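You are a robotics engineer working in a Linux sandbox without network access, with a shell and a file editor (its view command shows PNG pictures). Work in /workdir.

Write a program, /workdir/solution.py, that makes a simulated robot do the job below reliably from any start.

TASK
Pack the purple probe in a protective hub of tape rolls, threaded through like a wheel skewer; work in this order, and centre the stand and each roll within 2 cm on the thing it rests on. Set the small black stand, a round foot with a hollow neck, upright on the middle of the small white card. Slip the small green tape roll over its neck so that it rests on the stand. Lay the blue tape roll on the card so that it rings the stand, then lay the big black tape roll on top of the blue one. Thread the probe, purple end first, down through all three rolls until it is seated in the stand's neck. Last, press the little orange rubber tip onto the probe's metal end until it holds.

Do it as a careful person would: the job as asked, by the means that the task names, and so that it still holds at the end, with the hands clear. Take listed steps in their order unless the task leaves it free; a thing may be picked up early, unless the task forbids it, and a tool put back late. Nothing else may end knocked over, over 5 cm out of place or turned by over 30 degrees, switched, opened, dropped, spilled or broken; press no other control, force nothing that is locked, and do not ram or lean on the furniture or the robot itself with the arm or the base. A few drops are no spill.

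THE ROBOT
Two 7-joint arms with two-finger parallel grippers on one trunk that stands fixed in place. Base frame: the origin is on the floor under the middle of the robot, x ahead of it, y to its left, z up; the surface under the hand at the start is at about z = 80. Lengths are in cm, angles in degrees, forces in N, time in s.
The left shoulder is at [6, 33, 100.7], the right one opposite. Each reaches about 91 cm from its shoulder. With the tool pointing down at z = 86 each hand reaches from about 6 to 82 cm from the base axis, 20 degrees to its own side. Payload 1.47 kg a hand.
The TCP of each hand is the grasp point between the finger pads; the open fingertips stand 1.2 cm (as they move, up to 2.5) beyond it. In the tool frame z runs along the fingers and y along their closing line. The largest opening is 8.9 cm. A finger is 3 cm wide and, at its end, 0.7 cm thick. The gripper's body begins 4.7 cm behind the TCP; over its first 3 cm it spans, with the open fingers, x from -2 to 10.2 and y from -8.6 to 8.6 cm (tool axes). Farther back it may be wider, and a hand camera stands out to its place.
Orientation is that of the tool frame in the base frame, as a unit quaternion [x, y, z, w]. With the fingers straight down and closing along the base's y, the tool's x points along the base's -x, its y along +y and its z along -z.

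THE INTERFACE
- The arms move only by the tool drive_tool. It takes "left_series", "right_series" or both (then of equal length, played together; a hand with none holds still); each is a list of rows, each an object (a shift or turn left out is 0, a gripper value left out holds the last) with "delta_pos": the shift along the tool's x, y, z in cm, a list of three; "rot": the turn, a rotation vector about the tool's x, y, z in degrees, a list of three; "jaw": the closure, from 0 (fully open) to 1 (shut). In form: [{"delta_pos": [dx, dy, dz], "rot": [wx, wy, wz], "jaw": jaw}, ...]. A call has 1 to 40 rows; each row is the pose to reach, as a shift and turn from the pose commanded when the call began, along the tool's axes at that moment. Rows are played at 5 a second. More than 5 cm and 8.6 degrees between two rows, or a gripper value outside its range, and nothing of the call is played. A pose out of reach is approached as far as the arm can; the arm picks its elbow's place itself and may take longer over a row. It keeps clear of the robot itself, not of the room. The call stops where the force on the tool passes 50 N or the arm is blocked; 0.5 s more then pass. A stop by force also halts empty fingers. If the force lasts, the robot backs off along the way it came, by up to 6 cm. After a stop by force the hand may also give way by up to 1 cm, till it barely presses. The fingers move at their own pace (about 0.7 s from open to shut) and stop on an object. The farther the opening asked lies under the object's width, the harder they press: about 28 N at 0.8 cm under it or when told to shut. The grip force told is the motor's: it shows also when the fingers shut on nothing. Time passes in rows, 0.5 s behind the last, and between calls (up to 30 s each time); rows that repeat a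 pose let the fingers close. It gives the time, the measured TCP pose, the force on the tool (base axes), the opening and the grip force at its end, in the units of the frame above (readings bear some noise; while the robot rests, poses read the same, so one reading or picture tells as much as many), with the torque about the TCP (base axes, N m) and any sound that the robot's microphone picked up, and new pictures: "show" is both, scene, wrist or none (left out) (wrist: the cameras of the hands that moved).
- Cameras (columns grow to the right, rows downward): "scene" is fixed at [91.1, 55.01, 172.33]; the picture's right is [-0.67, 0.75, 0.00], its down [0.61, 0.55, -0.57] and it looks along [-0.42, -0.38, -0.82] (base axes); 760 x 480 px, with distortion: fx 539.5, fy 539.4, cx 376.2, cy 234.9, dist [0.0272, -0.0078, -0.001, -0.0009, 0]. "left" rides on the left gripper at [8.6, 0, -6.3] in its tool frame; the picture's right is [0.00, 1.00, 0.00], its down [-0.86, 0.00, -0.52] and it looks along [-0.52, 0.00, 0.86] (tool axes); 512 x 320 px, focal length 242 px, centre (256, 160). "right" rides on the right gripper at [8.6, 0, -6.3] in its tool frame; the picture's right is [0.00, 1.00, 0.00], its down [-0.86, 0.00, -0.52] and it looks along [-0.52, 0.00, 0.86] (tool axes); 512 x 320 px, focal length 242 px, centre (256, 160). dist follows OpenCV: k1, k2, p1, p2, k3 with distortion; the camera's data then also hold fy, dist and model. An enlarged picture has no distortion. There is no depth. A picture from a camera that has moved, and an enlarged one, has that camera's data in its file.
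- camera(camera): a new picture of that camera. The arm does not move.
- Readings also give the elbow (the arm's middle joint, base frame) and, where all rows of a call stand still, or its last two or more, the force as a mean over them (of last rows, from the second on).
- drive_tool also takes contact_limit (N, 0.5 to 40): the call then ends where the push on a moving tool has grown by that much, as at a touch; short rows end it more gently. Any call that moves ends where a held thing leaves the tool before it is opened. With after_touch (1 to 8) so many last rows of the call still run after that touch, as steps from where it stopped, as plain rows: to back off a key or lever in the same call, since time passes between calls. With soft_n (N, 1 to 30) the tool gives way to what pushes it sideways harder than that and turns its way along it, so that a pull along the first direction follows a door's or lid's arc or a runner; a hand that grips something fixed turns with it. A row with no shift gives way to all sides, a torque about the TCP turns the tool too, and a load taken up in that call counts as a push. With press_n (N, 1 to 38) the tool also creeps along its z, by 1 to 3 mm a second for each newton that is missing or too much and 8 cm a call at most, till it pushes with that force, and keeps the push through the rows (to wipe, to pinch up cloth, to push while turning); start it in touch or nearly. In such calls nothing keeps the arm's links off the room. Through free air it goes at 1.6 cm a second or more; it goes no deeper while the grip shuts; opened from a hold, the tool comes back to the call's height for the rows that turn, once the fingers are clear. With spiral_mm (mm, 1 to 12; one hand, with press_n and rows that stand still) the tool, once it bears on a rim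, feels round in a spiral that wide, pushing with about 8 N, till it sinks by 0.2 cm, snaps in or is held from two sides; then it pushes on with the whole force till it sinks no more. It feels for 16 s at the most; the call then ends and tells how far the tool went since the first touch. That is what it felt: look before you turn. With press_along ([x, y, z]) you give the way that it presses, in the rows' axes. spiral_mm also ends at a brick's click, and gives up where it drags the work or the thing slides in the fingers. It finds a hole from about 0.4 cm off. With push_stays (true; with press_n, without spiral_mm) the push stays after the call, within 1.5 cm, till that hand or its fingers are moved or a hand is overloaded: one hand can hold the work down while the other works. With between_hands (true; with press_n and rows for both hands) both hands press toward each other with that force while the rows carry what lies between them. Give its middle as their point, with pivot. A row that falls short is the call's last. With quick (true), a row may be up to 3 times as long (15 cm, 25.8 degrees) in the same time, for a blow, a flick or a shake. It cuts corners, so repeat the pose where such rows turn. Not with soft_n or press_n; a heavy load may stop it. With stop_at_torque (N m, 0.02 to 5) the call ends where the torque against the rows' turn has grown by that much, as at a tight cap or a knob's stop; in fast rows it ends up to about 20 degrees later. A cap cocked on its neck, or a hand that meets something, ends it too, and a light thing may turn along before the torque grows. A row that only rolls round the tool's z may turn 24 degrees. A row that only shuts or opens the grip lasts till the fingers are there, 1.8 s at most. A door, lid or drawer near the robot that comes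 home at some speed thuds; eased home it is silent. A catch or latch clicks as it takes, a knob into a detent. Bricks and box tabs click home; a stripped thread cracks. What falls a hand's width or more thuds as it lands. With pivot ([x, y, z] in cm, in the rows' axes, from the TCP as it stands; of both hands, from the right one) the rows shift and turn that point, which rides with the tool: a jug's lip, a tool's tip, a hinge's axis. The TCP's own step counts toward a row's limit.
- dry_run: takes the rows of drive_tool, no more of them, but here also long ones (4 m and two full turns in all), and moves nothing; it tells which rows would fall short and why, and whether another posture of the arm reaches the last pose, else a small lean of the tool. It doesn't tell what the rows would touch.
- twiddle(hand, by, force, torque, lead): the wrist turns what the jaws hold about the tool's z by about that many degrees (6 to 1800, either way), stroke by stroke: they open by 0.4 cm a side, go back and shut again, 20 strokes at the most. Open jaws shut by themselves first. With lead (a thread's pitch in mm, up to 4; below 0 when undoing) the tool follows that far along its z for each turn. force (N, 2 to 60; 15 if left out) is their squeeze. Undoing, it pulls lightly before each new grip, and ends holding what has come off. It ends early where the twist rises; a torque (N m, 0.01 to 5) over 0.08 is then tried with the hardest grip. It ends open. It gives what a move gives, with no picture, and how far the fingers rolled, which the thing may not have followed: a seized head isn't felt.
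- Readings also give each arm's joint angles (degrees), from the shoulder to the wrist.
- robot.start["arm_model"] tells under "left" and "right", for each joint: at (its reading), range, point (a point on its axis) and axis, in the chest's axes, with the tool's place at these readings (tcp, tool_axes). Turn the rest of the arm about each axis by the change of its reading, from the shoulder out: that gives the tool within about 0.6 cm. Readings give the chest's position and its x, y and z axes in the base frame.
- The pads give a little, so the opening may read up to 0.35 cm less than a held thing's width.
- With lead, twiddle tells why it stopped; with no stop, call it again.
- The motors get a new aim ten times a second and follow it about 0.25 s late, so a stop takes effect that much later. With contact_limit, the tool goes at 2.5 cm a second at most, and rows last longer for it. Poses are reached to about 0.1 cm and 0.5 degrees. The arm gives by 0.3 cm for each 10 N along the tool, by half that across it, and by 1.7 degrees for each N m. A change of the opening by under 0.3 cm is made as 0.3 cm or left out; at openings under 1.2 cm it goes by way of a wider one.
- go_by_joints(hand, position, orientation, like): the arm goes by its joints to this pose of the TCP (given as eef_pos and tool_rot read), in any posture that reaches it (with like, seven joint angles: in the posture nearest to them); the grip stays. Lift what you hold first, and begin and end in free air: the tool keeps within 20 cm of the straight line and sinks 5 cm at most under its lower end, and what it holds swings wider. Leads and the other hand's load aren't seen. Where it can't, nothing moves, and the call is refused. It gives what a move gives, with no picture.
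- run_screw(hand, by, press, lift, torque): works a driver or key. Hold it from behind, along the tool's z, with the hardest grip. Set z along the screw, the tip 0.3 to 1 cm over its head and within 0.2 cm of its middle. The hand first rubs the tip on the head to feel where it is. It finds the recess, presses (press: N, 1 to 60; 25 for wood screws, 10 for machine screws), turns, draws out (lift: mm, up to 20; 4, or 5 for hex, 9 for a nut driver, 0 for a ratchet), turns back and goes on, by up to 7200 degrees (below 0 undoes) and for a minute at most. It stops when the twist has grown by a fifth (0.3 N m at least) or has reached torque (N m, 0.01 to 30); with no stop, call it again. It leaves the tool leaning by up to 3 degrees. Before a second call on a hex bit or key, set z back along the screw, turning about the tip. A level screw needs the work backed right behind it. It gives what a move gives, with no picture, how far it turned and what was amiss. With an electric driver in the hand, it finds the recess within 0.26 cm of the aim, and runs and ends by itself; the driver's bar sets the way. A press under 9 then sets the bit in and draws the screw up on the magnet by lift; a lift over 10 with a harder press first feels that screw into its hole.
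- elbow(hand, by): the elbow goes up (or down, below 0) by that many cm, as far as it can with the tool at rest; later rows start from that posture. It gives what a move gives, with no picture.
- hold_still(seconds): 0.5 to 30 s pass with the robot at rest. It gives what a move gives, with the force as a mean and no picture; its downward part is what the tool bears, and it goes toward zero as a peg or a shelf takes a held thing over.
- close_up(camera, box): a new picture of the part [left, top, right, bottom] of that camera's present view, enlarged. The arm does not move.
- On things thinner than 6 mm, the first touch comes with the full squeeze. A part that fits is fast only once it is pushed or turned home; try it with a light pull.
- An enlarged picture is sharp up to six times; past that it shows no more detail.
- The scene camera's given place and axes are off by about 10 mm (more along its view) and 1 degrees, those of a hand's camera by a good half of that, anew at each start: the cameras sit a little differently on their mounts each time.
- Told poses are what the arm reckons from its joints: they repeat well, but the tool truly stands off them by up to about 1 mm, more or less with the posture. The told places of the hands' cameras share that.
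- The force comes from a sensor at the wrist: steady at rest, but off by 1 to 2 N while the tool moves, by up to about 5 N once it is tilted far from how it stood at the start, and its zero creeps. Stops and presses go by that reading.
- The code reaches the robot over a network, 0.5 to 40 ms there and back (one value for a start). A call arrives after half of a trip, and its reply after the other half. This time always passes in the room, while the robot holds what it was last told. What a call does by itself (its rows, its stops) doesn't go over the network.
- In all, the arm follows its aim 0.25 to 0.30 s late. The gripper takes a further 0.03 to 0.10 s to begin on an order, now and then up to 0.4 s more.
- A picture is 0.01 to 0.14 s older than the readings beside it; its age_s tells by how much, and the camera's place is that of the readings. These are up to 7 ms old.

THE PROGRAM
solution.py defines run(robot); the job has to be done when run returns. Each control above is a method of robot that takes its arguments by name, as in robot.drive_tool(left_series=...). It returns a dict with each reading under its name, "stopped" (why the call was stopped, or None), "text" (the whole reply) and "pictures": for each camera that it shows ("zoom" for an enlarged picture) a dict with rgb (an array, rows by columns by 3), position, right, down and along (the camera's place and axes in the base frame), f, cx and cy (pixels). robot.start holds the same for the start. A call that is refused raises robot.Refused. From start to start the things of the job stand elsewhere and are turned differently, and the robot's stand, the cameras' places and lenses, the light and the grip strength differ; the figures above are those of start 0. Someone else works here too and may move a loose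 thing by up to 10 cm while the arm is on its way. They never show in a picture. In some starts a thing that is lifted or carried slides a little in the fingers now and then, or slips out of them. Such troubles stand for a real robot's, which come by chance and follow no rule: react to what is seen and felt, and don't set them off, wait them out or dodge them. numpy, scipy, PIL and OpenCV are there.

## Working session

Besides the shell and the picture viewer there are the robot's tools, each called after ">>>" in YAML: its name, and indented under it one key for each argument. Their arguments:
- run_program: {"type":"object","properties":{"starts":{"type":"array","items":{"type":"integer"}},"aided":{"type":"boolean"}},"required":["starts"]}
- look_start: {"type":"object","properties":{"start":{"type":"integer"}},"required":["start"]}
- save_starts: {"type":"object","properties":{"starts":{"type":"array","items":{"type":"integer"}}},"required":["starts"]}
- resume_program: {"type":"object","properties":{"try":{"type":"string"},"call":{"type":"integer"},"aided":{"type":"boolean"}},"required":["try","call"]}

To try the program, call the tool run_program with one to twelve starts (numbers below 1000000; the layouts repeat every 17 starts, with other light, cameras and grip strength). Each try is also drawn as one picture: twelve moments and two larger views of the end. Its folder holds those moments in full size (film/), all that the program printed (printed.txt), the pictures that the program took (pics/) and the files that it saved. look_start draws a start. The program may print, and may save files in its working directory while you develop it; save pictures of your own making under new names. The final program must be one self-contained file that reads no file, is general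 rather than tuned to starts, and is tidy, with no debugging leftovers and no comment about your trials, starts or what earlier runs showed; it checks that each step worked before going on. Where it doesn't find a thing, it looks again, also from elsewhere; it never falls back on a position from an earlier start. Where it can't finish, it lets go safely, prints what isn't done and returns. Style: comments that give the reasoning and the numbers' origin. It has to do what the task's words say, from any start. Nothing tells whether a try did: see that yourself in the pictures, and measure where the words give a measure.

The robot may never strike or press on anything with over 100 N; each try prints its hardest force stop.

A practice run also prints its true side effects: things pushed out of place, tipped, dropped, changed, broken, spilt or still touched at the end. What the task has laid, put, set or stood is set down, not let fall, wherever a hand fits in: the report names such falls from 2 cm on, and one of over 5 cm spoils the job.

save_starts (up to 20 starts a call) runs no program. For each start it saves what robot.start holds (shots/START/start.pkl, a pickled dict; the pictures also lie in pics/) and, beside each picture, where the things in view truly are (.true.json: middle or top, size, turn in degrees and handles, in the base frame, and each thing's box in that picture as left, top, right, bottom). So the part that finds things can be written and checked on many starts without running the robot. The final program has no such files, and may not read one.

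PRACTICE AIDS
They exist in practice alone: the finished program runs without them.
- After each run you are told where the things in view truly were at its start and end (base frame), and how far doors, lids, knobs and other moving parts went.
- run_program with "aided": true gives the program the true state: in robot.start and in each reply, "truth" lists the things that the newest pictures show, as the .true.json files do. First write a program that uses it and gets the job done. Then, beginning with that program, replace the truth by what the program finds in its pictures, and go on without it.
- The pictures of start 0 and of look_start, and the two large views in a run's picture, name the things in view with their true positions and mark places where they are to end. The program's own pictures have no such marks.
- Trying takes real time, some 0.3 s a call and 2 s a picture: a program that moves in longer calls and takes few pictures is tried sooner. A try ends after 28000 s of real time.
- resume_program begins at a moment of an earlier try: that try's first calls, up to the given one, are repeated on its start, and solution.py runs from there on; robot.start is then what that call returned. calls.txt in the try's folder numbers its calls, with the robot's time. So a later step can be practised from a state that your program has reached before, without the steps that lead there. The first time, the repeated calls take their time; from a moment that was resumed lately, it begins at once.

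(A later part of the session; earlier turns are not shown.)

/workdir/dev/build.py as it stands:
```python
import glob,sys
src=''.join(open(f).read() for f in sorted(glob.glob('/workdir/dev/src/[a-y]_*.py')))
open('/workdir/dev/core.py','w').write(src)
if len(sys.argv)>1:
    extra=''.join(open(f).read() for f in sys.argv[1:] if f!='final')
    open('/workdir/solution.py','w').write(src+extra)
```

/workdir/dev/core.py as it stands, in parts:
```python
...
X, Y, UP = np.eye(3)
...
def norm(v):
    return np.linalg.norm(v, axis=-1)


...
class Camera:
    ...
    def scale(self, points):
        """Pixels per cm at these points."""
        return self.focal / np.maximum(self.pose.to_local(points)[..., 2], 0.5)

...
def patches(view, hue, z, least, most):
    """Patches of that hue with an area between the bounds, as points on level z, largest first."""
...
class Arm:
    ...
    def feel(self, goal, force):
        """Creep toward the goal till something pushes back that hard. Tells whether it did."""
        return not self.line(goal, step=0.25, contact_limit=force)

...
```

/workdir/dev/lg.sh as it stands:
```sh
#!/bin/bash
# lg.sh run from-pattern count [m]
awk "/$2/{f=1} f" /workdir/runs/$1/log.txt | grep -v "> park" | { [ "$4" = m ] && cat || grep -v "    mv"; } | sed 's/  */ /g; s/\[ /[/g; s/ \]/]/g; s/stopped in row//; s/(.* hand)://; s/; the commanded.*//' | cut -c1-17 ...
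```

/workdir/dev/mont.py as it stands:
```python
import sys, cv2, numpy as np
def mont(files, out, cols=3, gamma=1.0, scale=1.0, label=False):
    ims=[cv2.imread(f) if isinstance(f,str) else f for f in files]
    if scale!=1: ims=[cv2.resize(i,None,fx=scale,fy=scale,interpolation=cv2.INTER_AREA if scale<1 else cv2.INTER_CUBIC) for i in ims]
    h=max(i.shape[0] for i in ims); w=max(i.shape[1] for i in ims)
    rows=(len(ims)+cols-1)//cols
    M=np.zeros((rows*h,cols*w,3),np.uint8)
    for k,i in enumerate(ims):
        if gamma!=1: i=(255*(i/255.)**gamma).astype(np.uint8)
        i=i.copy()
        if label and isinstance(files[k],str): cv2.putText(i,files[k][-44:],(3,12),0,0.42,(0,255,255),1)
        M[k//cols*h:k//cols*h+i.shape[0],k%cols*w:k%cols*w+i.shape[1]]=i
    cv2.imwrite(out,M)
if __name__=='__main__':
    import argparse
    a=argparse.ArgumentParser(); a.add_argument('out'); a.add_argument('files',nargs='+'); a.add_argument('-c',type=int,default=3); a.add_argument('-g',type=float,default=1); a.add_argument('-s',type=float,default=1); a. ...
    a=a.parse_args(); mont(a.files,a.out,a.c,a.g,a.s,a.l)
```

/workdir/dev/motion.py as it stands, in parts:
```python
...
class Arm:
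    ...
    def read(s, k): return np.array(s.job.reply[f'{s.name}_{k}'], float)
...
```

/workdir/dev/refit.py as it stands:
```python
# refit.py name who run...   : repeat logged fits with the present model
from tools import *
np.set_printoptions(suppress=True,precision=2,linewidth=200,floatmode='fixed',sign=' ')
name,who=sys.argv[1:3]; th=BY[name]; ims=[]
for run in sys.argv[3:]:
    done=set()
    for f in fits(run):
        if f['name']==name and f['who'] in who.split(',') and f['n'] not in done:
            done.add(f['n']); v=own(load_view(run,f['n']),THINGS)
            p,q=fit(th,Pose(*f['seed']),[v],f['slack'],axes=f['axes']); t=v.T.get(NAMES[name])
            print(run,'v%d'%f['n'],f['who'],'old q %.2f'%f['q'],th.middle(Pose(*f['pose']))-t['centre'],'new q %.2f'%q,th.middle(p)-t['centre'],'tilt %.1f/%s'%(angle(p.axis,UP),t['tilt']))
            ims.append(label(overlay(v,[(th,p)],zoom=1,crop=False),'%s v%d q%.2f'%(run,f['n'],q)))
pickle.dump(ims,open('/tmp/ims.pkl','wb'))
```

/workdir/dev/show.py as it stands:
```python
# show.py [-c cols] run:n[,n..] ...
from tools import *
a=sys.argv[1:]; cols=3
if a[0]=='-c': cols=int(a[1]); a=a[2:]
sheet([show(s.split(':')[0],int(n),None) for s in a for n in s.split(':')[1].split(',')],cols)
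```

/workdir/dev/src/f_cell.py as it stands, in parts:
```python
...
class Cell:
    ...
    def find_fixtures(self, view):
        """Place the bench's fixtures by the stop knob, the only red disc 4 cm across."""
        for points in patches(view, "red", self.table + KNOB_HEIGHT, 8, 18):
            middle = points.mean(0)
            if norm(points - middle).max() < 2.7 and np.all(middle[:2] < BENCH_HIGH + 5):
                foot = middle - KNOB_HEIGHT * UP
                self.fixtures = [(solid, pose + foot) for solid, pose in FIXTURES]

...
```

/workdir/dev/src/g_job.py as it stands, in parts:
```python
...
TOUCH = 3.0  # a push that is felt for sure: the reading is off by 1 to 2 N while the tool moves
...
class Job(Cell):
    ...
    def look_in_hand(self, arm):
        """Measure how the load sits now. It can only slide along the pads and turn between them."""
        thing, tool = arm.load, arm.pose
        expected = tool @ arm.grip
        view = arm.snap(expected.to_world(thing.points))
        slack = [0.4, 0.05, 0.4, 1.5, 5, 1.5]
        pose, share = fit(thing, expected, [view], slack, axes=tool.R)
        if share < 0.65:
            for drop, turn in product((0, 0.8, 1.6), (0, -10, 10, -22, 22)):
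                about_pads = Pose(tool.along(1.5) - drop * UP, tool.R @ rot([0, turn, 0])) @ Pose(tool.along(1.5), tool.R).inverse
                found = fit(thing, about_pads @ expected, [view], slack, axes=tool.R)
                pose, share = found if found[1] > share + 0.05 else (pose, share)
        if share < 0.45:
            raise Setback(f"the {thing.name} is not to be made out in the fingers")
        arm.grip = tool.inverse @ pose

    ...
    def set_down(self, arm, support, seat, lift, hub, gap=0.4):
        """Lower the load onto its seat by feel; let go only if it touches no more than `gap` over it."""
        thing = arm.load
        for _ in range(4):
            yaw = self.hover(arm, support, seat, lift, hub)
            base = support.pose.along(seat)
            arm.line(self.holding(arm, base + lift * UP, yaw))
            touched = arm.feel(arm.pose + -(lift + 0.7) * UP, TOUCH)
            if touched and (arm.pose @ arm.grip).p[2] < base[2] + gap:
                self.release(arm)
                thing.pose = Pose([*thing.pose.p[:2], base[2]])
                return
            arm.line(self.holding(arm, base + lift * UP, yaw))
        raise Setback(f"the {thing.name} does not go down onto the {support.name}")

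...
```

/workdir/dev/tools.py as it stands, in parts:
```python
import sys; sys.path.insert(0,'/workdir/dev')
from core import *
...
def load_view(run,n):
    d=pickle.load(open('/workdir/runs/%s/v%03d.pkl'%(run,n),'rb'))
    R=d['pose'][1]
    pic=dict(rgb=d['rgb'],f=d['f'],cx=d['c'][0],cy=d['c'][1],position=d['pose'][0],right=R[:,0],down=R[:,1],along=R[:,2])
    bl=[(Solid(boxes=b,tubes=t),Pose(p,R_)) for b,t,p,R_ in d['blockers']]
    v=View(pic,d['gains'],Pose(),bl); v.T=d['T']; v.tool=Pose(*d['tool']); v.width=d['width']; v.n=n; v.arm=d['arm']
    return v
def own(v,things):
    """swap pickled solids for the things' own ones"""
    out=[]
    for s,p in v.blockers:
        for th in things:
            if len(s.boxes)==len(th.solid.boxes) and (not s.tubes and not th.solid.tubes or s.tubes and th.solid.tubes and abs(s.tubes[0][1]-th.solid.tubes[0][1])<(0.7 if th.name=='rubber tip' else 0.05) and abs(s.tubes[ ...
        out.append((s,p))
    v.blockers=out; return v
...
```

```bash
cd /workdir; sed -i "s/(0.7 if th.name=='rubber tip' else 0.05)/(0.7 if th.name in('rubber tip','probe') else 0.05)/" dev/tools.py; cd dev; python3 refit.py probe confirm,look_in_hand 014_start{7,9,14,2} | sed 's/old.*new//'; ./lg.sh 014_start9 "> calibrate left" 60 | grep -v "^.*> park" | tail -52 | awk 'NR%1==0' | cut -c1-140 | head -45
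```

```text
014_start7 v27 confirm  q 0.97 [-0.11 -0.43 -0.10] tilt 90.0/90
014_start7 v53 confirm  q 0.96 [ 0.14  0.06 -0.11] tilt 90.0/90
014_start7 v54 confirm  q 0.95 [ 0.12  0.03 -0.11] tilt 90.0/90
014_start7 v56 look_in_hand  q 0.88 [-0.16 -0.18 -0.08] tilt 0.9/0
014_start7 v57 confirm  q 0.90 [-0.20 -0.15 -0.08] tilt 0.0/0
014_start7 v59 confirm  q 0.71 [-5.20 -4.94 -6.60] tilt 90.0/0
014_start9 v61 confirm  q 1.00 [-0.05  0.19 -0.03] tilt 90.0/90
014_start9 v62 confirm  q 0.96 [ 0.16  0.03 -0.04] tilt 90.0/90
014_start9 v63 confirm  q 0.96 [ 0.17  0.03 -0.04] tilt 90.0/90
014_start9 v65 look_in_hand  q 0.87 [-0.01 -0.14 -0.40] tilt 1.3/0
014_start9 v66 confirm  q 0.88 [-0.01 -0.05 -0.05] tilt 0.0/0
014_start9 v68 confirm  q 0.31 [-1.95 -9.22 -6.53] tilt 90.0/0
014_start9 v77 confirm  q 0.68 [-0.20  7.17 -6.53] tilt 90.0/0
014_start9 v81 confirm  q 0.28 [-5.73 -7.65 -6.53] tilt 90.0/0
014_start14 v34 confirm  q 0.96 [ 0.09 -0.06 -0.08] tilt 90.0/90
014_start14 v55 confirm  q 0.97 [ 0.11  0.06 -0.08] tilt 90.0/90
014_start14 v56 confirm  q 0.96 [ 0.10  0.06 -0.08] tilt 90.0/90
014_start14 v58 look_in_hand  q 0.88 [-0.18 -0.12 -0.16] tilt 0.8/1
014_start14 v59 confirm  q 0.87 [-0.19 -0.14 -0.07] tilt 0.0/0
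014_start14 v61 confirm  q 0.52 [-4.16 -6.35 -6.58] tilt 90.0/0
014_start14 v64 confirm  q 0.80 [-4.48  7.98 -6.58] tilt 90.0/0
014_start14 v71 confirm  q 0.00 [ 0.57  4.93 -6.58] tilt 90.0/0
014_start2 v22 confirm  q 0.97 [ 0.21 -0.41  0.01] tilt 90.0/90
014_start2 v48 confirm  q 0.98 [ 0.04 -0.04  0.00] tilt 90.0/90
014_start2 v49 confirm  q 0.96 [ 0.09 -0.03 -0.00] tilt 90.0/90
014_start2 v51 look_in_hand  q 0.86 [ 0.00 -0.15 -0.23] tilt 1.0/0
014_start2 v52 confirm  q 0.86 [-0.07 -0.13 -0.02] tilt 0.0/0
 78.7 c50 > find_fixtures 
 89.6 c54 > find_fixtures 
 93.8 c56 > find_fixtures 
 99.0 c58 > find_fixtures 
 104.8 c60 > find_fixtures 
 117.0 c64 > find_fixtures 
 126.2 c68 > find_fixtures 
 130.1 c70 > find_fixtures 
 130.1 c70 knob [68.94 30.05 79.98]
 130.1 c72 fit v32 confirm stand q 0.28 [53.06 39.65 82.73] tilt 0.0 moved [0.19 0.07 0.] ERR [-13.74 36.85 0.03] ttilt 0
 130.1 c72 fit v32 confirm stand q 0.33 [52.26 41.02 85.84] tilt 2.5 moved [-0.6 1.43 3.11] ERR [-14.54 38.22 3.14] ttilt 0
 130.1 c73 fit v33 confirm green roll q 1.00 [53.62 37.5 80.95] tilt 0.0 moved [-0.02 0.05 0.02] ERR [0.02 -0. 0.05] ttilt 0
 130.1 c73 fit v33 confirm green roll q 1.00 [53.6 37.53 81.04] tilt 0.3 moved [-0.04 0.09 0.11] ERR [-0. 0.03 0.14] ttilt 0
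 130.1 c74 fit v34 confirm blue roll q 1.00 [38.48 48.57 81.23] tilt 0.0 moved [0.02 -0.02 0.] ERR [0.08 0.07 0.03] ttilt 0
 130.1 c74 fit v34 confirm blue roll q 1.00 [38.49 48.57 81.27] tilt 0.4 moved [0.04 -0.02 0.04] ERR [0.09 0.07 0.07] ttilt 0
 140.3 c77 fit v36 confirm stand q 0.28 [60.34 -59.11 82.73] tilt 0.0 moved [-0.01 -0.01 0.] ERR [-6.46 -61.91 0.03] ttilt 0
 140.3 c77 fit v36 confirm stand q 0.27 [59.97 -58.77 83.55] tilt 7.5 moved [-0.38 0.33 0.82] ERR [-6.83 -61.57 0.85] ttilt 0
 140.3 c78 fit v37 confirm stand q 0.17 [50.13 -43.88 82.73] tilt 0.0 moved [0.13 0.05 -0.] ERR [-16.67 -46.68 0.03] ttilt 0
 140.3 c78 fit v37 confirm stand q 0.23 [50.18 -44.54 80.99] tilt 3.7 moved [0.19 -0.61 -1.74] ERR [-16.62 -47.34 -1.71] ttilt 0
 140.3 c79 fit v38 confirm black roll q 0.95 [50.13 -43.6 82.38] tilt 0.0 moved [-0.01 0.01 0.] ERR [0.13 0. -0.02] ttilt 0
 140.3 c79 fit v38 confirm black roll q 0.95 [50.13 -43.59 82.39] tilt 0.1 moved [-0. 0.01 0.01] ERR [0.13 0.01 -0.01] ttilt 0
 140.3 c79 > pick stand 
 140.3 c79 > search stand 
 147.8 c82 fit v40 confirm stand q 0.90 [66.8 2.83 82.73] tilt 0.0 moved [-0. 0.04 0.] ERR [0. 0.03 0.03] ttilt 0
 147.8 c82 fit v40 confirm stand q 0.70 [66.9 2.41 82.25] tilt 3.0 moved [0.1 -0.38 -0.47] ERR [0.1 -0.39 -0.45] ttilt 0
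 147.8 c82 > plan_grasp stand 
 147.8 c82 grasp left [66.27 2.69 85.18] 14.998610749772723 [-0.01 -25.01 -0.] 5.5 cpu 0.8
 160.8 c87 fit v41 confirm stand q 0.79 [67.02 2.91 82.75] tilt 0.0 moved [0.21 0.08 0.02] ERR [0.22 0.11 0.05] ttilt 0
 160.8 c87 fit v41 confirm stand q 0.79 [66.98 2.9 82.78] tilt 0.1 moved [0.18 0.07 0.05] ERR [0.18 0.1 0.08] ttilt 0
 164.1 c89 fit v42 confirm stand q 0.75 [66.98 2.87 82.77] tilt 0.0 moved [-0.04 -0.04 0.02] ERR [0.18 0.07 0.07] ttilt 0
 164.1 c89 fit v42 confirm stand q 0.74 [66.97 2.86 82.78] tilt 1.0 moved [-0.05 -0.05 0.03] ERR [0.17 0.06 0.08] ttilt 0
 164.1 c89 > grab left stand 
 171.2 c92 -> True
 171.2 c92 > set_down left card 
 171.2 c92 > plan_yaw left 
 171.2 c92 -> 30
 171.2 c92 > inspect_support left card 
 174.0 c94 fit v43 confirm card q 1.00 [44.9 10.05 80.02] tilt 0.0 moved [0.04 0.08 -0.01] ERR [0.1 0.15 0.02] ttilt 0
 174.0 c94 fit v43 confirm card q 1.00 [44.91 10.05 79.99] tilt 0.1 moved [0.05 0.08 -0.04] ERR [0.11 0.15 -0.01] ttilt 0
 179.4 c97 > release left
 182.5 c99 > rests_on stand card 
 182.5 c100 fit v44 confirm stand q 0.90 [44.89 10.05 82.79] tilt 0.0 moved [-0. 0.03 -0.02] ERR [0.09 0.15 -0.01] ttilt 0
 182.5 c100 fit v44 confirm stand q 0.86 [44.94 10.08 82.72] tilt 0.4 moved [0.05 0.07 -0.09] ERR [0.14 0.18 -0.08] ttilt 0
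 182.5 c100 -> True
 182.5 c100 > pick green roll 
```

```bash
cd /workdir/dev; python3 show.py -c 3 014_start9:17,18,19,20,21,22,23,24,25,26,27,28; cat > /tmp/a.py <<'EOF'
import sys; sys.path.insert(0,'/workdir/dev')
from tools import *
for n in range(17,31):
    v=load_view('014_start9',n)
    print(n,v.arm,v.tool.p.round(),[(round(np.sum(v.scale(p)**-2.),1),p.mean(0).round(1),norm(p-p.mean(0)).max().round(1)) for p in patches(v,'red',88.6,1,100)])
EOF
python3 /tmp/a.py
```

```text
17 left [ 58.  22. 108.] [(np.float64(7.2), array([69.4, 29.9, 88.6]), np.float64(1.7))]
18 right [ 58. -22. 108.] []
19 left [ 42.   0. 108.] []
20 left [ 44.  42. 108.] []
21 right [ 44. -42. 108.] []
22 left [ 62.  20. 102.] [(np.float64(7.6), array([69.2, 29.5, 88.6]), np.float64(2.0))]
23 right [ 62. -24. 102.] []
24 left [ 46.  -2. 102.] []
25 left [ 48.  40. 102.] [(np.float64(5.2), array([68.1, 30.2, 88.6]), np.float64(1.8))]
26 right [ 48. -44. 102.] []
27 left [ 62.  24. 102.] [(np.float64(7.7), array([69.3, 30. , 88.6]), np.float64(1.7))]
28 right [ 62. -20. 102.] []
29 left [ 46.   2. 102.] []
30 left [ 48.  44. 102.] [(np.float64(9.0), array([68.9, 30.1, 88.6]), np.float64(2.3))]
```

View /workdir/pics/a.png

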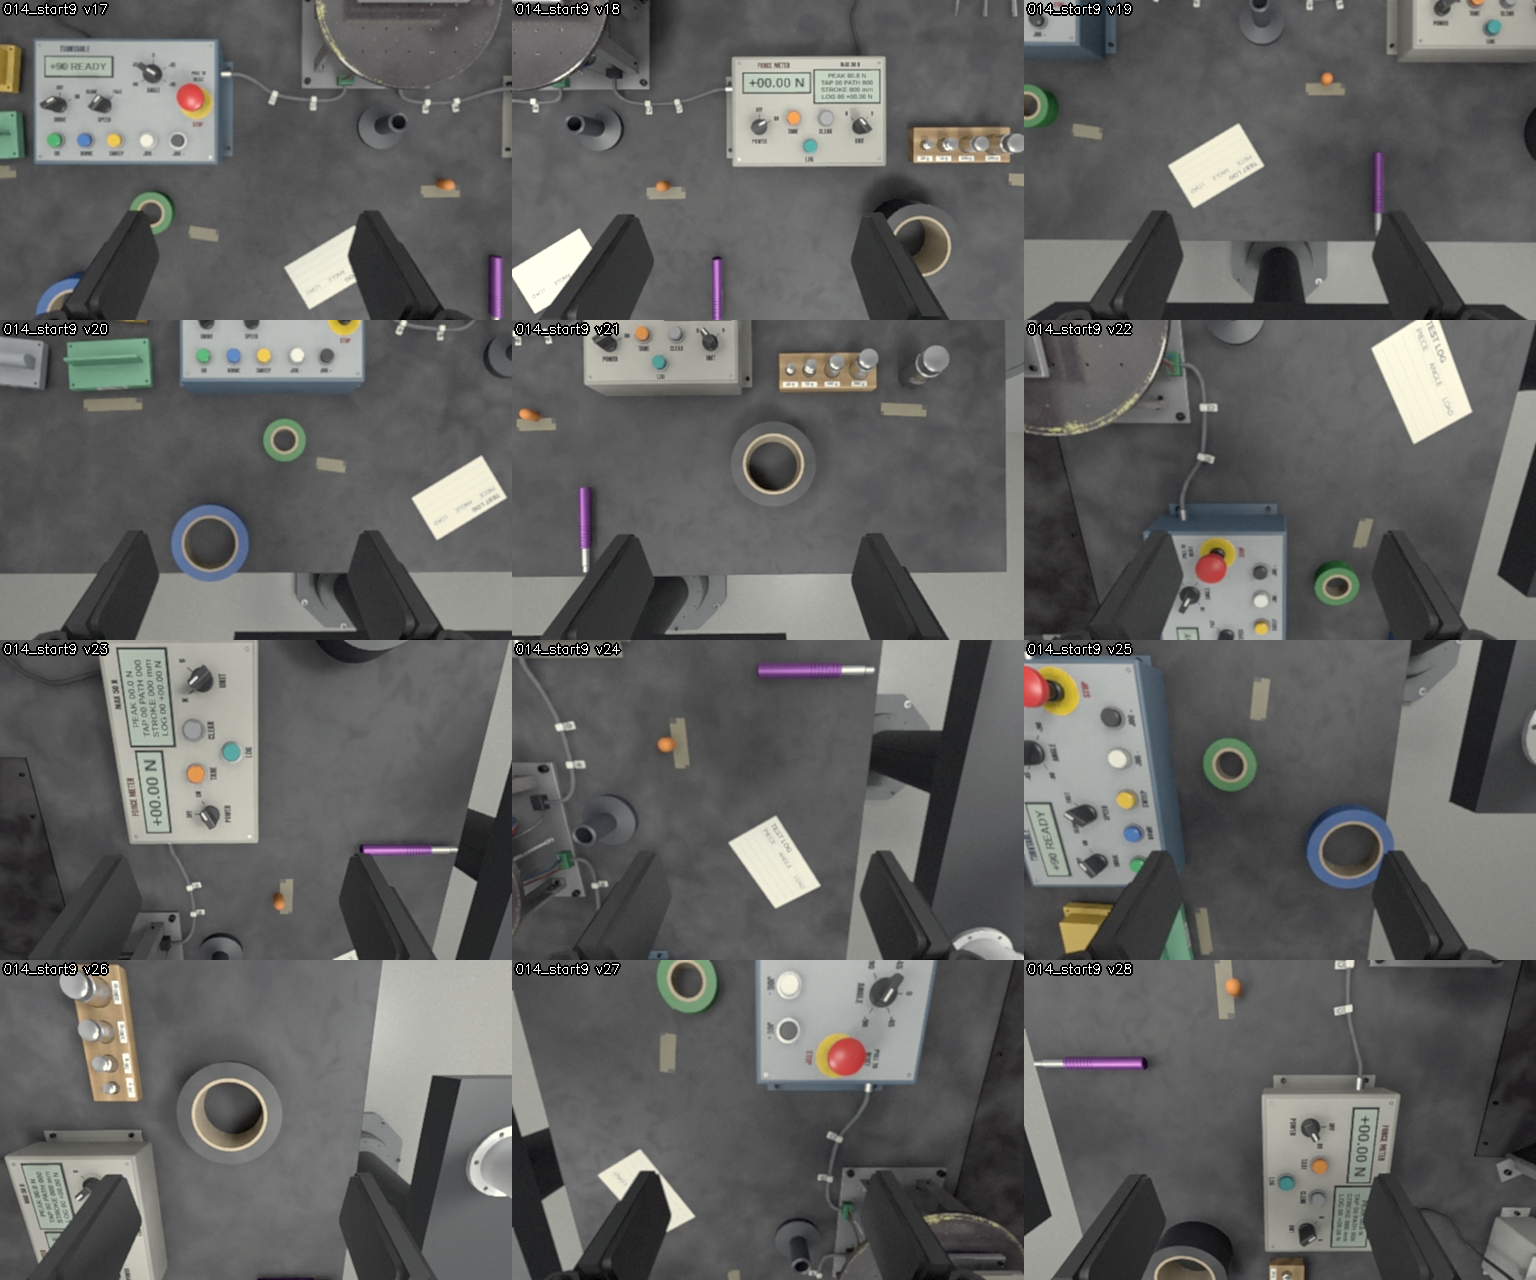

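```bash
cd /workdir; python3 - <<'EOF'
p='dev/src/f_cell.py'; s=open(p).read()
s=s.replace('the only red disc 4 cm across','the only red disc 3 cm across').replace('KNOB_HEIGHT, 8, 18)','KNOB_HEIGHT, 6, 14)').replace('.max() < 2.7','.max() < 2.4')
open(p,'w').write(s)
p='dev/src/g_job.py'; s=open(p).read()
s=s.replace('arm.feel(arm.pose + -(lift + 0.7) * UP, TOUCH)','arm.feel(arm.pose + -(lift + 1.2) * UP, TOUCH)')
s=s.replace("if share < 0.65:\n            for drop","if share < 0.72:\n            for drop")
open(p,'w').write(s)
EOF
python3 dev/build.py dev/hook.py
```

```text
(no output)
```

>>> run_program:
  starts: [0,1,3,4,5,6,8,10]
  aided: true

```text
start 0: the program ran to its end; ended at 280 s after 159 calls; force stops 0; side effects: none; picture: runs/015_start0/film.png
truly, at the start (base frame, cm): probe stand middle [69.8, 9.5, 82.7], turned -131.0 degrees; test log card middle [55.7, 7.7, 80.0], turned 77.0 degrees; insulating tape middle [49.7, 24.5, 80.9], turned 8.0 degrees; masking tape middle [60.2, 51.9, 81.2], turned -163.0 degrees; duct tape middle [45.9, -38.3, 82.4], turned 58.0 degrees; touch probe middle [45.6, -10.0, 80.8], turned -90.0 degrees; probe stand well top [69.8, 9.5, 80.8], turned -131.0 degrees; rubber tip middle [63.0, -2.0, 81.1], turned -90.0 degrees; meter switch middle [71.3, -16.7, 85.7], turned to 60.0 degrees (shut 0.0, open 60.0); log button middle [68.7, -23.5, 85.2], slid to -0.0 (shut 0.0, open 0.4)
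truly, at the end (base frame, cm): probe stand middle [55.8, 7.7, 82.8], turned -128.0 degrees; test log card middle [55.7, 7.7, 80.0], turned 77.0 degrees; insulating tape middle [56.0, 7.6, 82.3], turned 4.0 degrees; masking tape middle [55.5, 7.8, 81.3], turned -168.0 degrees; duct tape middle [56.0, 7.7, 85.0], turned 53.0 degrees; touch probe middle [55.9, 7.7, 87.3], turned -29.0 degrees; probe stand well top [55.8, 7.7, 80.9], turned -128.0 degrees
truly, parts that move: meter switch turns from 0 (shut) to 60 (open) degrees: 60 at the start, 60 to 60 on the way, 60 at the end; log button slides from 0 (shut) to 4 (open) mm: -0 at the start, -0 to -0 on the way, -0 at the end; turntable turns from 0 (shut) to 90 (open) degrees: 90 at the start, 90 to 90 on the way, 90 at the end; force plate slides from 0 (shut) to 0 (open) mm: -0 at the start, -0 to -0 on the way, -0 at the end; stop knob slides from 0 (shut) to 8 (open) mm: 0 at the start, 0 to 0 on the way, 0 at the end; plus jog button slides from 0 (shut) to 4 (open) mm: -0 at the start, -0 to -0 on the way, -0 at the end; tare button slides from 0 (shut) to 4 (open) mm: -0 at the start, -0 to -0 on the way, -0 at the end; clear button slides from 0 (shut) to 4 (open) mm: -0 at the start, -0 to -0 on the way, -0 at the end
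done: find the things
done: set the stand on the card
done: slip the green roll over its neck
done: lay the blue roll round the stand
done: lay the black roll on the blue one
done: seat the probe in the neck
done: press the rubber tip onto the probe

start 1: the program ran to its end; ended at 412 s after 257 calls; force stops 0; side effects: duct tape tipped; picture: runs/015_start1/film.png
truly, at the start (base frame, cm): probe stand middle [57.3, 3.0, 82.7], turned -107.0 degrees; test log card middle [47.8, -10.4, 80.0], turned 160.0 degrees; insulating tape middle [38.9, 8.6, 80.9], turned -64.0 degrees; masking tape middle [51.0, 20.3, 81.2], turned 100.0 degrees; duct tape middle [49.0, -53.9, 82.4], turned -165.0 degrees; touch probe middle [40.6, -20.0, 80.8], turned -90.0 degrees; probe stand well top [57.3, 3.0, 80.8], turned -107.0 degrees; rubber tip middle [58.0, -12.0, 81.1], turned -90.0 degrees; meter switch middle [66.3, -26.7, 85.7], turned to 60.0 degrees (shut 0.0, open 60.0); log button middle [63.7, -33.5, 85.2], slid to -0.0 (shut 0.0, open 0.4); plus jog button middle [64.2, 27.3, 85.6], slid to -0.0 (shut 0.0, open 0.4); stop knob middle [69.3, 24.9, 87.9], slid to 0.0 (shut 0.0, open 0.8); minus jog button middle [64.2, 31.3, 85.6], slid to -0.0 (shut 0.0, open 0.4); tare button middle [67.5, -31.3, 85.2], slid to -0.0 (shut 0.0, open 0.4); clear button middle [67.5, -35.7, 85.2], slid to -0.0 (shut 0.0, open 0.4)
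truly, at the end (base frame, cm): probe stand middle [46.1, -10.2, 82.8], turned -121.0 degrees; test log card middle [47.3, -10.4, 80.0], turned 160.0 degrees; insulating tape middle [46.0, -10.5, 82.3], turned -93.0 degrees; masking tape middle [45.7, -10.2, 81.3], turned 99.0 degrees; duct tape middle [53.8, -10.6, 85.6], turned -92.0 degrees; touch probe middle [52.6, -11.9, 83.0], turned -82.0 degrees; probe stand well top [46.1, -10.2, 80.9], turned -121.0 degrees; sweep button middle [64.2, 35.7, 85.6], slid to -0.0 (shut 0.0, open 0.4); 20 g test weight middle [64.0, -51.3, 81.9], turned -90.0 degrees; 50 g test weight middle [64.0, -54.1, 82.2], turned -90.0 degrees; log button middle [63.7, -33.5, 85.2], slid to -0.0 (shut 0.0, open 0.4); unit dial middle [66.3, -40.3, 85.7], turned to -40.0 degrees (shut -40.0, open 40.0); 100 g test weight middle [64.0, -57.5, 82.6], turned -90.0 degrees; minus jog button middle [64.2, 31.3, 85.6], slid to -0.0 (shut 0.0, open 0.4); 200 g test weight middle [64.0, -61.5, 83.1], turned -90.0 degrees; weight block middle [64.0, -56.9, 80.8], turned -90.0 degrees
truly, parts that move: meter switch turns from 0 (shut) to 60 (open) degrees: 60 at the start, 60 to 60 on the way, 60 at the end; log button slides from 0 (shut) to 4 (open) mm: -0 at the start, -0 to -0 on the way, -0 at the end; plus jog button slides from 0 (shut) to 4 (open) mm: -0 at the start, -0 to -0 on the way, -0 at the end; stop knob slides from 0 (shut) to 8 (open) mm: 0 at the start, 0 to 0 on the way, 0 at the end; minus jog button slides from 0 (shut) to 4 (open) mm: -0 at the start, -0 to -0 on the way, -0 at the end; tare button slides from 0 (shut) to 4 (open) mm: -0 at the start, -0 to -0 on the way, -0 at the end; clear button slides from 0 (shut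) to 4 (open) mm: -0 at the start, -0 to -0 on the way, -0 at the end; go button slides from 0 (shut) to 4 (open) mm: -0 at the start, -0 to -0 on the way, -0 at the end
done: find the things
the stand slipped out of the fingers; trying again
done: set the stand on the card
done: slip the green roll over its neck
done: lay the blue roll round the stand
the stand is not where it was; trying again
done: lay the black roll on the blue one
done: seat the probe in the neck
the rubber tip does not go onto the probe; trying again
the right hand did not get where it should; trying again
the right hand did not get where it should; trying again
the right hand did not get where it should; trying again
the right hand did not get where it should; trying again
the right hand did not get where it should; trying again
Stopped: too many attempts came to nothing. Not done: press the rubber tip onto the probe.

start 3: the program ran to its end; ended at 238 s after 133 calls; force stops 0; side effects: none; picture: runs/015_start3/film.png
truly, at the start (base frame, cm): probe stand middle [61.9, 7.3, 82.7], turned 26.0 degrees; test log card middle [39.9, -3.5, 80.0], turned 28.0 degrees; insulating tape middle [38.7, 9.3, 80.9], turned 133.0 degrees; masking tape middle [54.2, 35.9, 81.2], turned 4.0 degrees; duct tape middle [43.7, -39.3, 82.4], turned -167.0 degrees; touch probe middle [40.6, -15.0, 80.8], turned -90.0 degrees; probe stand well top [61.9, 7.3, 80.8], turned 26.0 degrees; plus jog button middle [64.2, 32.3, 85.6], slid to -0.0 (shut 0.0, open 0.4); minus jog button middle [64.2, 36.3, 85.6], slid to -0.0 (shut 0.0, open 0.4); stop knob middle [69.3, 29.9, 87.9], slid to 0.0 (shut 0.0, open 0.8); rubber tip middle [58.0, -7.0, 81.1], turned -90.0 degrees; home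 button middle [64.2, 44.7, 85.6], slid to -0.0 (shut 0.0, open 0.4); meter switch middle [66.3, -21.7, 85.7], turned to 60.0 degrees (shut 0.0, open 60.0); angle dial middle [73.1, 35.7, 86.1], turned to 120.0 degrees (shut -120.0, open 120.0); log button middle [63.7, -28.5, 85.2], slid to -0.0 (shut 0.0, open 0.4); go button middle [64.2, 48.7, 85.6], slid to -0.0 (shut 0.0, open 0.4)
truly, at the end (base frame, cm): probe stand middle [39.8, -3.5, 82.8], turned 23.0 degrees; test log card middle [39.9, -3.5, 80.0], turned 28.0 degrees; insulating tape middle [39.9, -3.8, 82.3], turned 131.0 degrees; masking tape middle [39.8, -3.3, 81.3], turned 4.0 degrees; duct tape middle [39.7, -3.6, 85.0], turned -165.0 degrees; touch probe middle [40.6, -15.0, 80.8], turned -90.0 degrees; probe stand well top [39.8, -3.5, 80.9], turned 23.0 degrees; go button middle [64.2, 48.7, 85.6], slid to -0.0 (shut 0.0, open 0.4); home button middle [64.2, 44.7, 85.6], slid to -0.0 (shut 0.0, open 0.4); sweep button middle [64.2, 40.7, 85.6], slid to -0.0 (shut 0.0, open 0.4); minus jog button middle [64.2, 36.3, 85.6], slid to -0.0 (shut 0.0, open 0.4); 100 g test weight middle [64.0, -52.5, 82.6], turned -90.0 degrees; 50 g test weight middle [64.0, -49.1, 82.2], turned -90.0 degrees; 20 g test weight middle [64.0, -46.3, 81.9], turned -90.0 degrees; 200 g test weight middle [64.0, -56.5, 83.1], turned -90.0 degrees; weight block middle [64.0, -51.9, 80.8], turned -90.0 degrees
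truly, parts that move: plus jog button slides from 0 (shut) to 4 (open) mm: -0 at the start, -0 to -0 on the way, -0 at the end; minus jog button slides from 0 (shut) to 4 (open) mm: -0 at the start, -0 to -0 on the way, -0 at the end; stop knob slides from 0 (shut) to 8 (open) mm: 0 at the start, 0 to 0 on the way, 0 at the end; home button slides from 0 (shut) to 4 (open) mm: -0 at the start, -0 to -0 on the way, -0 at the end; meter switch turns from 0 (shut) to 60 (open) degrees: 60 at the start, 60 to 60 on the way, 60 at the end; angle dial turns from -120 (shut) to 120 (open) degrees: 120 at the start, 120 to 120 on the way, 120 at the end; log button slides from 0 (shut) to 4 (open) mm: -0 at the start, -0 to -0 on the way, -0 at the end; go button slides from 0 (shut) to 4 (open) mm: -0 at the start, -0 to -0 on the way, -0 at the end
done: find the things
done: set the stand on the card
done: slip the green roll over its neck
done: lay the blue roll round the stand
done: lay the black roll on the blue one
there is no room for the hand; trying again
there is no room for the hand; trying again
there is no room for the hand; trying again
there is no room for the hand; trying again
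there is no room for the hand; trying again
there is no room for the hand; trying again
Stopped: too many attempts came to nothing. Not done: seat the probe in the neck; press the rubber tip onto the probe.

start 4: the program ran to its end; ended at 339 s after 200 calls; force stops 0; side effects: probe/cap is still touched; picture: runs/015_start4/film.png
truly, at the start (base frame, cm): probe stand middle [63.0, 12.7, 82.7], turned -65.0 degrees; test log card middle [46.6, 4.4, 80.0], turned 108.0 degrees; insulating tape middle [55.6, 28.4, 80.9], turned -40.0 degrees; masking tape middle [49.6, 43.9, 81.2], turned -132.0 degrees; duct tape middle [48.5, -19.3, 82.4], turned -82.0 degrees; touch probe middle [40.6, -10.0, 80.8], turned -90.0 degrees; probe stand well top [63.0, 12.7, 80.8], turned -65.0 degrees; meter switch middle [66.3, -16.7, 85.7], turned to 60.0 degrees (shut 0.0, open 60.0); rubber tip middle [58.0, -2.0, 81.1], turned -90.0 degrees; log button middle [63.7, -23.5, 85.2], slid to -0.0 (shut 0.0, open 0.4); tare button middle [67.5, -21.3, 85.2], slid to -0.0 (shut 0.0, open 0.4); plus jog button middle [64.2, 37.3, 85.6], slid to -0.0 (shut 0.0, open 0.4); minus jog button middle [64.2, 41.3, 85.6], slid to -0.0 (shut 0.0, open 0.4); clear button middle [67.5, -25.7, 85.2], slid to -0.0 (shut 0.0, open 0.4); stop knob middle [69.3, 34.9, 87.9], slid to 0.0 (shut 0.0, open 0.8); sweep button middle [64.2, 45.7, 85.6], slid to -0.0 (shut 0.0, open 0.4)
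truly, at the end (base frame, cm): probe stand middle [46.7, 4.1, 82.8], turned -80.0 degrees; test log card middle [46.6, 4.4, 80.0], turned 107.0 degrees; insulating tape middle [46.6, 4.0, 82.3], turned -35.0 degrees; masking tape middle [46.7, 4.2, 81.3], turned -133.0 degrees; duct tape middle [46.8, 4.1, 85.0], turned -80.0 degrees; touch probe middle [46.7, 4.0, 87.3], turned -31.0 degrees; probe stand well top [46.7, 4.1, 80.9], turned -80.0 degrees; rubber tip middle [45.7, 3.6, 98.5], turned -91.0 degrees; meter switch middle [66.3, -16.7, 85.7], turned to 60.0 degrees (shut 0.0, open 60.0); log button middle [63.7, -23.5, 85.2], slid to -0.0 (shut 0.0, open 0.4); turntable middle [80.4, 10.0, 90.9], turned to 90.0 degrees (shut 0.0, open 90.0); tare button middle [67.5, -21.3, 85.2], slid to -0.0 (shut 0.0, open 0.4); white bar middle [82.2, 10.0, 95.0], turned -90.0 degrees; force plate middle [82.2, 10.0, 93.7], slid to -0.0 (shut 0.0, open 0.0); clear button middle [67.5, -25.7, 85.2], slid to -0.0 (shut 0.0, open 0.4); stop knob middle [69.3, 34.9, 87.9], slid to 0.0 (shut 0.0, open 0.8)
truly, parts that move: meter switch turns from 0 (shut) to 60 (open) degrees: 60 at the start, 60 to 60 on the way, 60 at the end; log button slides from 0 (shut) to 4 (open) mm: -0 at the start, -0 to -0 on the way, -0 at the end; tare button slides from 0 (shut) to 4 (open) mm: -0 at the start, -0 to -0 on the way, -0 at the end; plus jog button slides from 0 (shut) to 4 (open) mm: -0 at the start, -0 to -0 on the way, -0 at the end; minus jog button slides from 0 (shut) to 4 (open) mm: -0 at the start, -0 to -0 on the way, -0 at the end; clear button slides from 0 (shut) to 4 (open) mm: -0 at the start, -0 to -0 on the way, -0 at the end; stop knob slides from 0 (shut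) to 8 (open) mm: 0 at the start, 0 to 0 on the way, 0 at the end; sweep button slides from 0 (shut) to 4 (open) mm: -0 at the start, -0 to -0 on the way, -0 at the end
done: find the things
the stand slipped out of the fingers; trying again
done: set the stand on the card
done: slip the green roll over its neck
done: lay the blue roll round the stand
done: lay the black roll on the blue one
done: seat the probe in the neck
the rubber tip is not to be made out in the fingers; trying again
the right arm finds no way; trying again
the right arm finds no way; trying again
the right arm finds no way; trying again
the right arm finds no way; trying again
the right arm finds no way; trying again
Stopped: too many attempts came to nothing. Not done: press the rubber tip onto the probe.
the right arm finds no way
the right arm finds no way

start 5: the program ran to its end; ended at 322 s after 183 calls; force stops 0; side effects: none; picture: runs/015_start5/film.png
truly, at the start (base frame, cm): probe stand middle [69.5, -1.4, 82.7], turned 80.0 degrees; test log card middle [51.6, 3.2, 80.0], turned -73.0 degrees; insulating tape middle [62.0, 26.2, 80.9], turned 18.0 degrees; masking tape middle [47.5, 18.0, 81.2], turned -102.0 degrees; duct tape middle [47.7, -31.5, 82.4], turned -128.0 degrees; touch probe middle [45.6, -20.0, 80.8], turned -90.0 degrees; probe stand well top [69.5, -1.4, 80.8], turned 80.0 degrees; rubber tip middle [63.0, -12.0, 81.1], turned -90.0 degrees; meter switch middle [71.3, -26.7, 85.7], turned to 60.0 degrees (shut 0.0, open 60.0); log button middle [68.7, -33.5, 85.2], slid to -0.0 (shut 0.0, open 0.4); tare button middle [72.5, -31.3, 85.2], slid to -0.0 (shut 0.0, open 0.4); clear button middle [72.5, -35.7, 85.2], slid to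 -0.0 (shut 0.0, open 0.4); unit dial middle [71.3, -40.3, 85.7], turned to -40.0 degrees (shut -40.0, open 40.0); plus jog button middle [69.2, 27.3, 85.6], slid to -0.0 (shut 0.0, open 0.4); minus jog button middle [69.2, 31.3, 85.6], slid to -0.0 (shut 0.0, open 0.4); stop knob middle [74.3, 24.9, 87.9], slid to 0.0 (shut 0.0, open 0.8)
truly, at the end (base frame, cm): probe stand middle [51.6, 3.1, 82.8], turned 88.0 degrees; test log card middle [51.6, 3.2, 80.0], turned -73.0 degrees; insulating tape middle [51.7, 2.8, 82.3], turned 29.0 degrees; masking tape middle [51.7, 3.4, 81.3], turned -99.0 degrees; duct tape middle [51.6, 3.1, 85.0], turned -127.0 degrees; touch probe middle [51.6, 3.2, 87.3], turned -40.0 degrees; probe stand well top [51.6, 3.1, 80.9], turned 88.0 degrees
truly, parts that move: meter switch turns from 0 (shut) to 60 (open) degrees: 60 at the start, 60 to 60 on the way, 60 at the end; log button slides from 0 (shut) to 4 (open) mm: -0 at the start, -0 to -0 on the way, -0 at the end; tare button slides from 0 (shut) to 4 (open) mm: -0 at the start, -0 to -0 on the way, -0 at the end; clear button slides from 0 (shut) to 4 (open) mm: -0 at the start, -0 to -0 on the way, -0 at the end; unit dial turns from -40 (shut) to 40 (open) degrees: -40 at the start, -40 to -40 on the way, -40 at the end; plus jog button slides from 0 (shut) to 4 (open) mm: -0 at the start, -0 to -0 on the way, -0 at the end; minus jog button slides from 0 (shut) to 4 (open) mm: -0 at the start, -0 to -0 on the way, -0 at the end; stop knob slides from 0 (shut) to 8 (open) mm: 0 at the start, 0 to 0 on the way, 0 at the end
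done: find the things
done: set the stand on the card
done: slip the green roll over its neck
the blue roll slipped out of the fingers; trying again
done: lay the blue roll round the stand
done: lay the black roll on the blue one
done: seat the probe in the neck
done: press the rubber tip onto the probe

start 6: the program ran to its end; ended at 336 s after 187 calls; force stops 0; side effects: none; picture: runs/015_start6/film.png
truly, at the start (base frame, cm): probe stand middle [66.1, 2.2, 82.7], turned 19.0 degrees; test log card middle [44.3, -7.4, 80.0], turned -172.0 degrees; insulating tape middle [48.5, 12.3, 80.9], turned 50.0 degrees; masking tape middle [50.6, 27.4, 81.2], turned 67.0 degrees; duct tape middle [38.9, -46.9, 82.4], turned 94.0 degrees; touch probe middle [40.6, -15.0, 80.8], turned -90.0 degrees; probe stand well top [66.1, 2.2, 80.8], turned 19.0 degrees; rubber tip middle [58.0, -7.0, 81.1], turned -90.0 degrees; meter switch middle [66.3, -21.7, 85.7], turned to 60.0 degrees (shut 0.0, open 60.0); log button middle [63.7, -28.5, 85.2], slid to -0.0 (shut 0.0, open 0.4); plus jog button middle [64.2, 32.3, 85.6], slid to -0.0 (shut 0.0, open 0.4); tare button middle [67.5, -26.3, 85.2], slid to -0.0 (shut 0.0, open 0.4); clear button middle [67.5, -30.7, 85.2], slid to -0.0 (shut 0.0, open 0.4); minus jog button middle [64.2, 36.3, 85.6], slid to -0.0 (shut 0.0, open 0.4); stop knob middle [69.3, 29.9, 87.9], slid to 0.0 (shut 0.0, open 0.8); unit dial middle [66.3, -35.3, 85.7], turned to -40.0 degrees (shut -40.0, open 40.0)
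truly, at the end (base frame, cm): probe stand middle [44.1, -7.4, 82.8], turned 18.0 degrees; test log card middle [44.3, -7.4, 80.0], turned -172.0 degrees; insulating tape middle [43.8, -7.3, 82.3], turned 46.0 degrees; masking tape middle [44.4, -7.6, 81.3], turned 81.0 degrees; duct tape middle [44.4, -7.0, 85.0], turned 95.0 degrees; touch probe middle [44.2, -7.5, 87.3], turned -44.0 degrees; probe stand well top [44.1, -7.4, 80.9], turned 18.0 degrees; home button middle [64.2, 44.7, 85.6], slid to -0.0 (shut 0.0, open 0.4); sweep button middle [64.2, 40.7, 85.6], slid to -0.0 (shut 0.0, open 0.4); minus jog button middle [64.2, 36.3, 85.6], slid to -0.0 (shut 0.0, open 0.4); 100 g test weight middle [64.0, -52.5, 82.6], turned -90.0 degrees; 50 g test weight middle [64.0, -49.1, 82.2], turned -90.0 degrees; 20 g test weight middle [64.0, -46.3, 81.9], turned -90.0 degrees; 200 g test weight middle [64.0, -56.5, 83.1], turned -90.0 degrees; weight block middle [64.0, -51.9, 80.8], turned -90.0 degrees; plus jog button middle [64.2, 32.3, 85.6], slid to -0.0 (shut 0.0, open 0.4)
truly, parts that move: meter switch turns from 0 (shut) to 60 (open) degrees: 60 at the start, 60 to 60 on the way, 60 at the end; log button slides from 0 (shut) to 4 (open) mm: -0 at the start, -0 to -0 on the way, -0 at the end; plus jog button slides from 0 (shut) to 4 (open) mm: -0 at the start, -0 to -0 on the way, -0 at the end; tare button slides from 0 (shut) to 4 (open) mm: -0 at the start, -0 to -0 on the way, -0 at the end; clear button slides from 0 (shut) to 4 (open) mm: -0 at the start, -0 to -0 on the way, -0 at the end; minus jog button slides from 0 (shut) to 4 (open) mm: -0 at the start, -0 to -0 on the way, -0 at the end; stop knob slides from 0 (shut) to 8 (open) mm: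 0 at the start, 0 to 0 on the way, 0 at the end; unit dial turns from -40 (shut) to 40 (open) degrees: -40 at the start, -40 to -40 on the way, -40 at the end
done: find the things
done: set the stand on the card
done: slip the green roll over its neck
done: lay the blue roll round the stand
done: lay the black roll on the blue one
the left arm finds no way; trying again
done: seat the probe in the neck
done: press the rubber tip onto the probe

start 8: the program ran to its end; ended at 14 s after 13 calls; force stops 0; side effects: none; picture: runs/015_start8/film.png
truly, at the start (base frame, cm): probe stand middle [75.1, -7.0, 82.7], turned 80.0 degrees; test log card middle [56.0, 23.0, 80.0], turned 97.0 degrees; insulating tape middle [56.2, 12.5, 80.9], turned -169.0 degrees; masking tape middle [51.2, 43.7, 81.2], turned 15.0 degrees; duct tape middle [53.8, -44.5, 82.4], turned -139.0 degrees; touch probe middle [50.6, -10.0, 80.8], turned -90.0 degrees; probe stand well top [75.1, -7.0, 80.8], turned 80.0 degrees; rubber tip middle [68.0, -2.0, 81.1], turned -90.0 degrees
truly, at the end (base frame, cm): probe stand middle [75.1, -7.0, 82.7], turned 80.0 degrees; test log card middle [56.0, 23.0, 80.0], turned 97.0 degrees; insulating tape middle [56.2, 12.5, 80.9], turned -169.0 degrees; masking tape middle [51.2, 43.7, 81.2], turned 15.0 degrees; duct tape middle [53.8, -44.5, 82.4], turned -139.0 degrees; touch probe middle [50.6, -10.0, 80.8], turned -90.0 degrees; probe stand well top [75.1, -7.0, 80.8], turned 80.0 degrees
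truly, parts that move: plus jog button slides from 0 (shut) to 4 (open) mm: -0 at the start, -0 to -0 on the way, -0 at the end; stop knob slides from 0 (shut) to 8 (open) mm: 0 at the start, 0 to 0 on the way, 0 at the end; minus jog button slides from 0 (shut) to 4 (open) mm: -0 at the start, -0 to -0 on the way, -0 at the end; angle dial turns from -120 (shut) to 120 (open) degrees: 120 at the start, 120 to 120 on the way, 120 at the end; turntable turns from 0 (shut) to 90 (open) degrees: 90 at the start, 90 to 90 on the way, 90 at the end; force plate slides from 0 (shut) to 0 (open) mm: -0 at the start, -0 to -0 on the way, -0 at the end; sweep button slides from 0 (shut) to 4 (open) mm: -0 at the start, -0 to -0 on the way, -0 at the end; home button slides from 0 (shut) to 4 (open) mm: -0 at the start, -0 to -0 on the way, -0 at the end
Stopped: the right camera could not be calibrated. Not done: find the things; set the stand on the card; slip the green roll over its neck; lay the blue roll round the stand; lay the black roll on the blue one; seat the probe in the neck; press the rubber tip onto the probe.

start 10: the program ran to its end; ended at 289 s after 160 calls; force stops 0; side effects: none; picture: runs/015_start10/film.png
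truly, at the start (base frame, cm): probe stand middle [69.1, -4.1, 82.7], turned -85.0 degrees; test log card middle [50.0, 6.7, 80.0], turned 163.0 degrees; insulating tape middle [61.0, 24.1, 80.9], turned 174.0 degrees; masking tape middle [60.4, 39.8, 81.2], turned -41.0 degrees; duct tape middle [45.3, -28.6, 82.4], turned 91.0 degrees; touch probe middle [45.6, -10.0, 80.8], turned -90.0 degrees; probe stand well top [69.1, -4.1, 80.8], turned -85.0 degrees; log button middle [68.7, -23.5, 85.2], slid to -0.0 (shut 0.0, open 0.4); meter switch middle [71.3, -16.7, 85.7], turned to 60.0 degrees (shut 0.0, open 60.0); rubber tip middle [63.0, -2.0, 81.1], turned -90.0 degrees; tare button middle [72.5, -21.3, 85.2], slid to -0.0 (shut 0.0, open 0.4); unit dial middle [71.3, -30.3, 85.7], turned to -40.0 degrees (shut -40.0, open 40.0); clear button middle [72.5, -25.7, 85.2], slid to -0.0 (shut 0.0, open 0.4); 20 g test weight middle [69.0, -41.3, 81.9], turned -90.0 degrees; 50 g test weight middle [69.0, -44.1, 82.2], turned -90.0 degrees
truly, at the end (base frame, cm): probe stand middle [50.1, 6.8, 82.8], turned -82.0 degrees; test log card middle [50.0, 6.7, 80.0], turned 163.0 degrees; insulating tape middle [50.3, 6.9, 82.3], turned 178.0 degrees; masking tape middle [50.0, 6.6, 81.3], turned -43.0 degrees; duct tape middle [50.2, 6.8, 85.0], turned 88.0 degrees; touch probe middle [50.0, 6.7, 87.3], turned -29.0 degrees; probe stand well top [50.1, 6.8, 80.9], turned -82.0 degrees
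truly, parts that move: log button slides from 0 (shut) to 4 (open) mm: -0 at the start, -0 to -0 on the way, -0 at the end; meter switch turns from 0 (shut) to 60 (open) degrees: 60 at the start, 60 to 60 on the way, 60 at the end; tare button slides from 0 (shut) to 4 (open) mm: -0 at the start, -0 to -0 on the way, -0 at the end; unit dial turns from -40 (shut) to 40 (open) degrees: -40 at the start, -40 to -40 on the way, -40 at the end; clear button slides from 0 (shut) to 4 (open) mm: -0 at the start, -0 to -0 on the way, -0 at the end; turntable turns from 0 (shut) to 90 (open) degrees: 90 at the start, 90 to 90 on the way, 90 at the end; force plate slides from 0 (shut) to 0 (open) mm: -0 at the start, -0 to -0 on the way, -0 at the end; plus jog button slides from 0 (shut) to 4 (open) mm: -0 at the start, -0 to -0 on the way, -0 at the end
done: find the things
done: set the stand on the card
done: slip the green roll over its neck
done: lay the blue roll round the stand
done: lay the black roll on the blue one
done: seat the probe in the neck
done: press the rubber tip onto the probe
```

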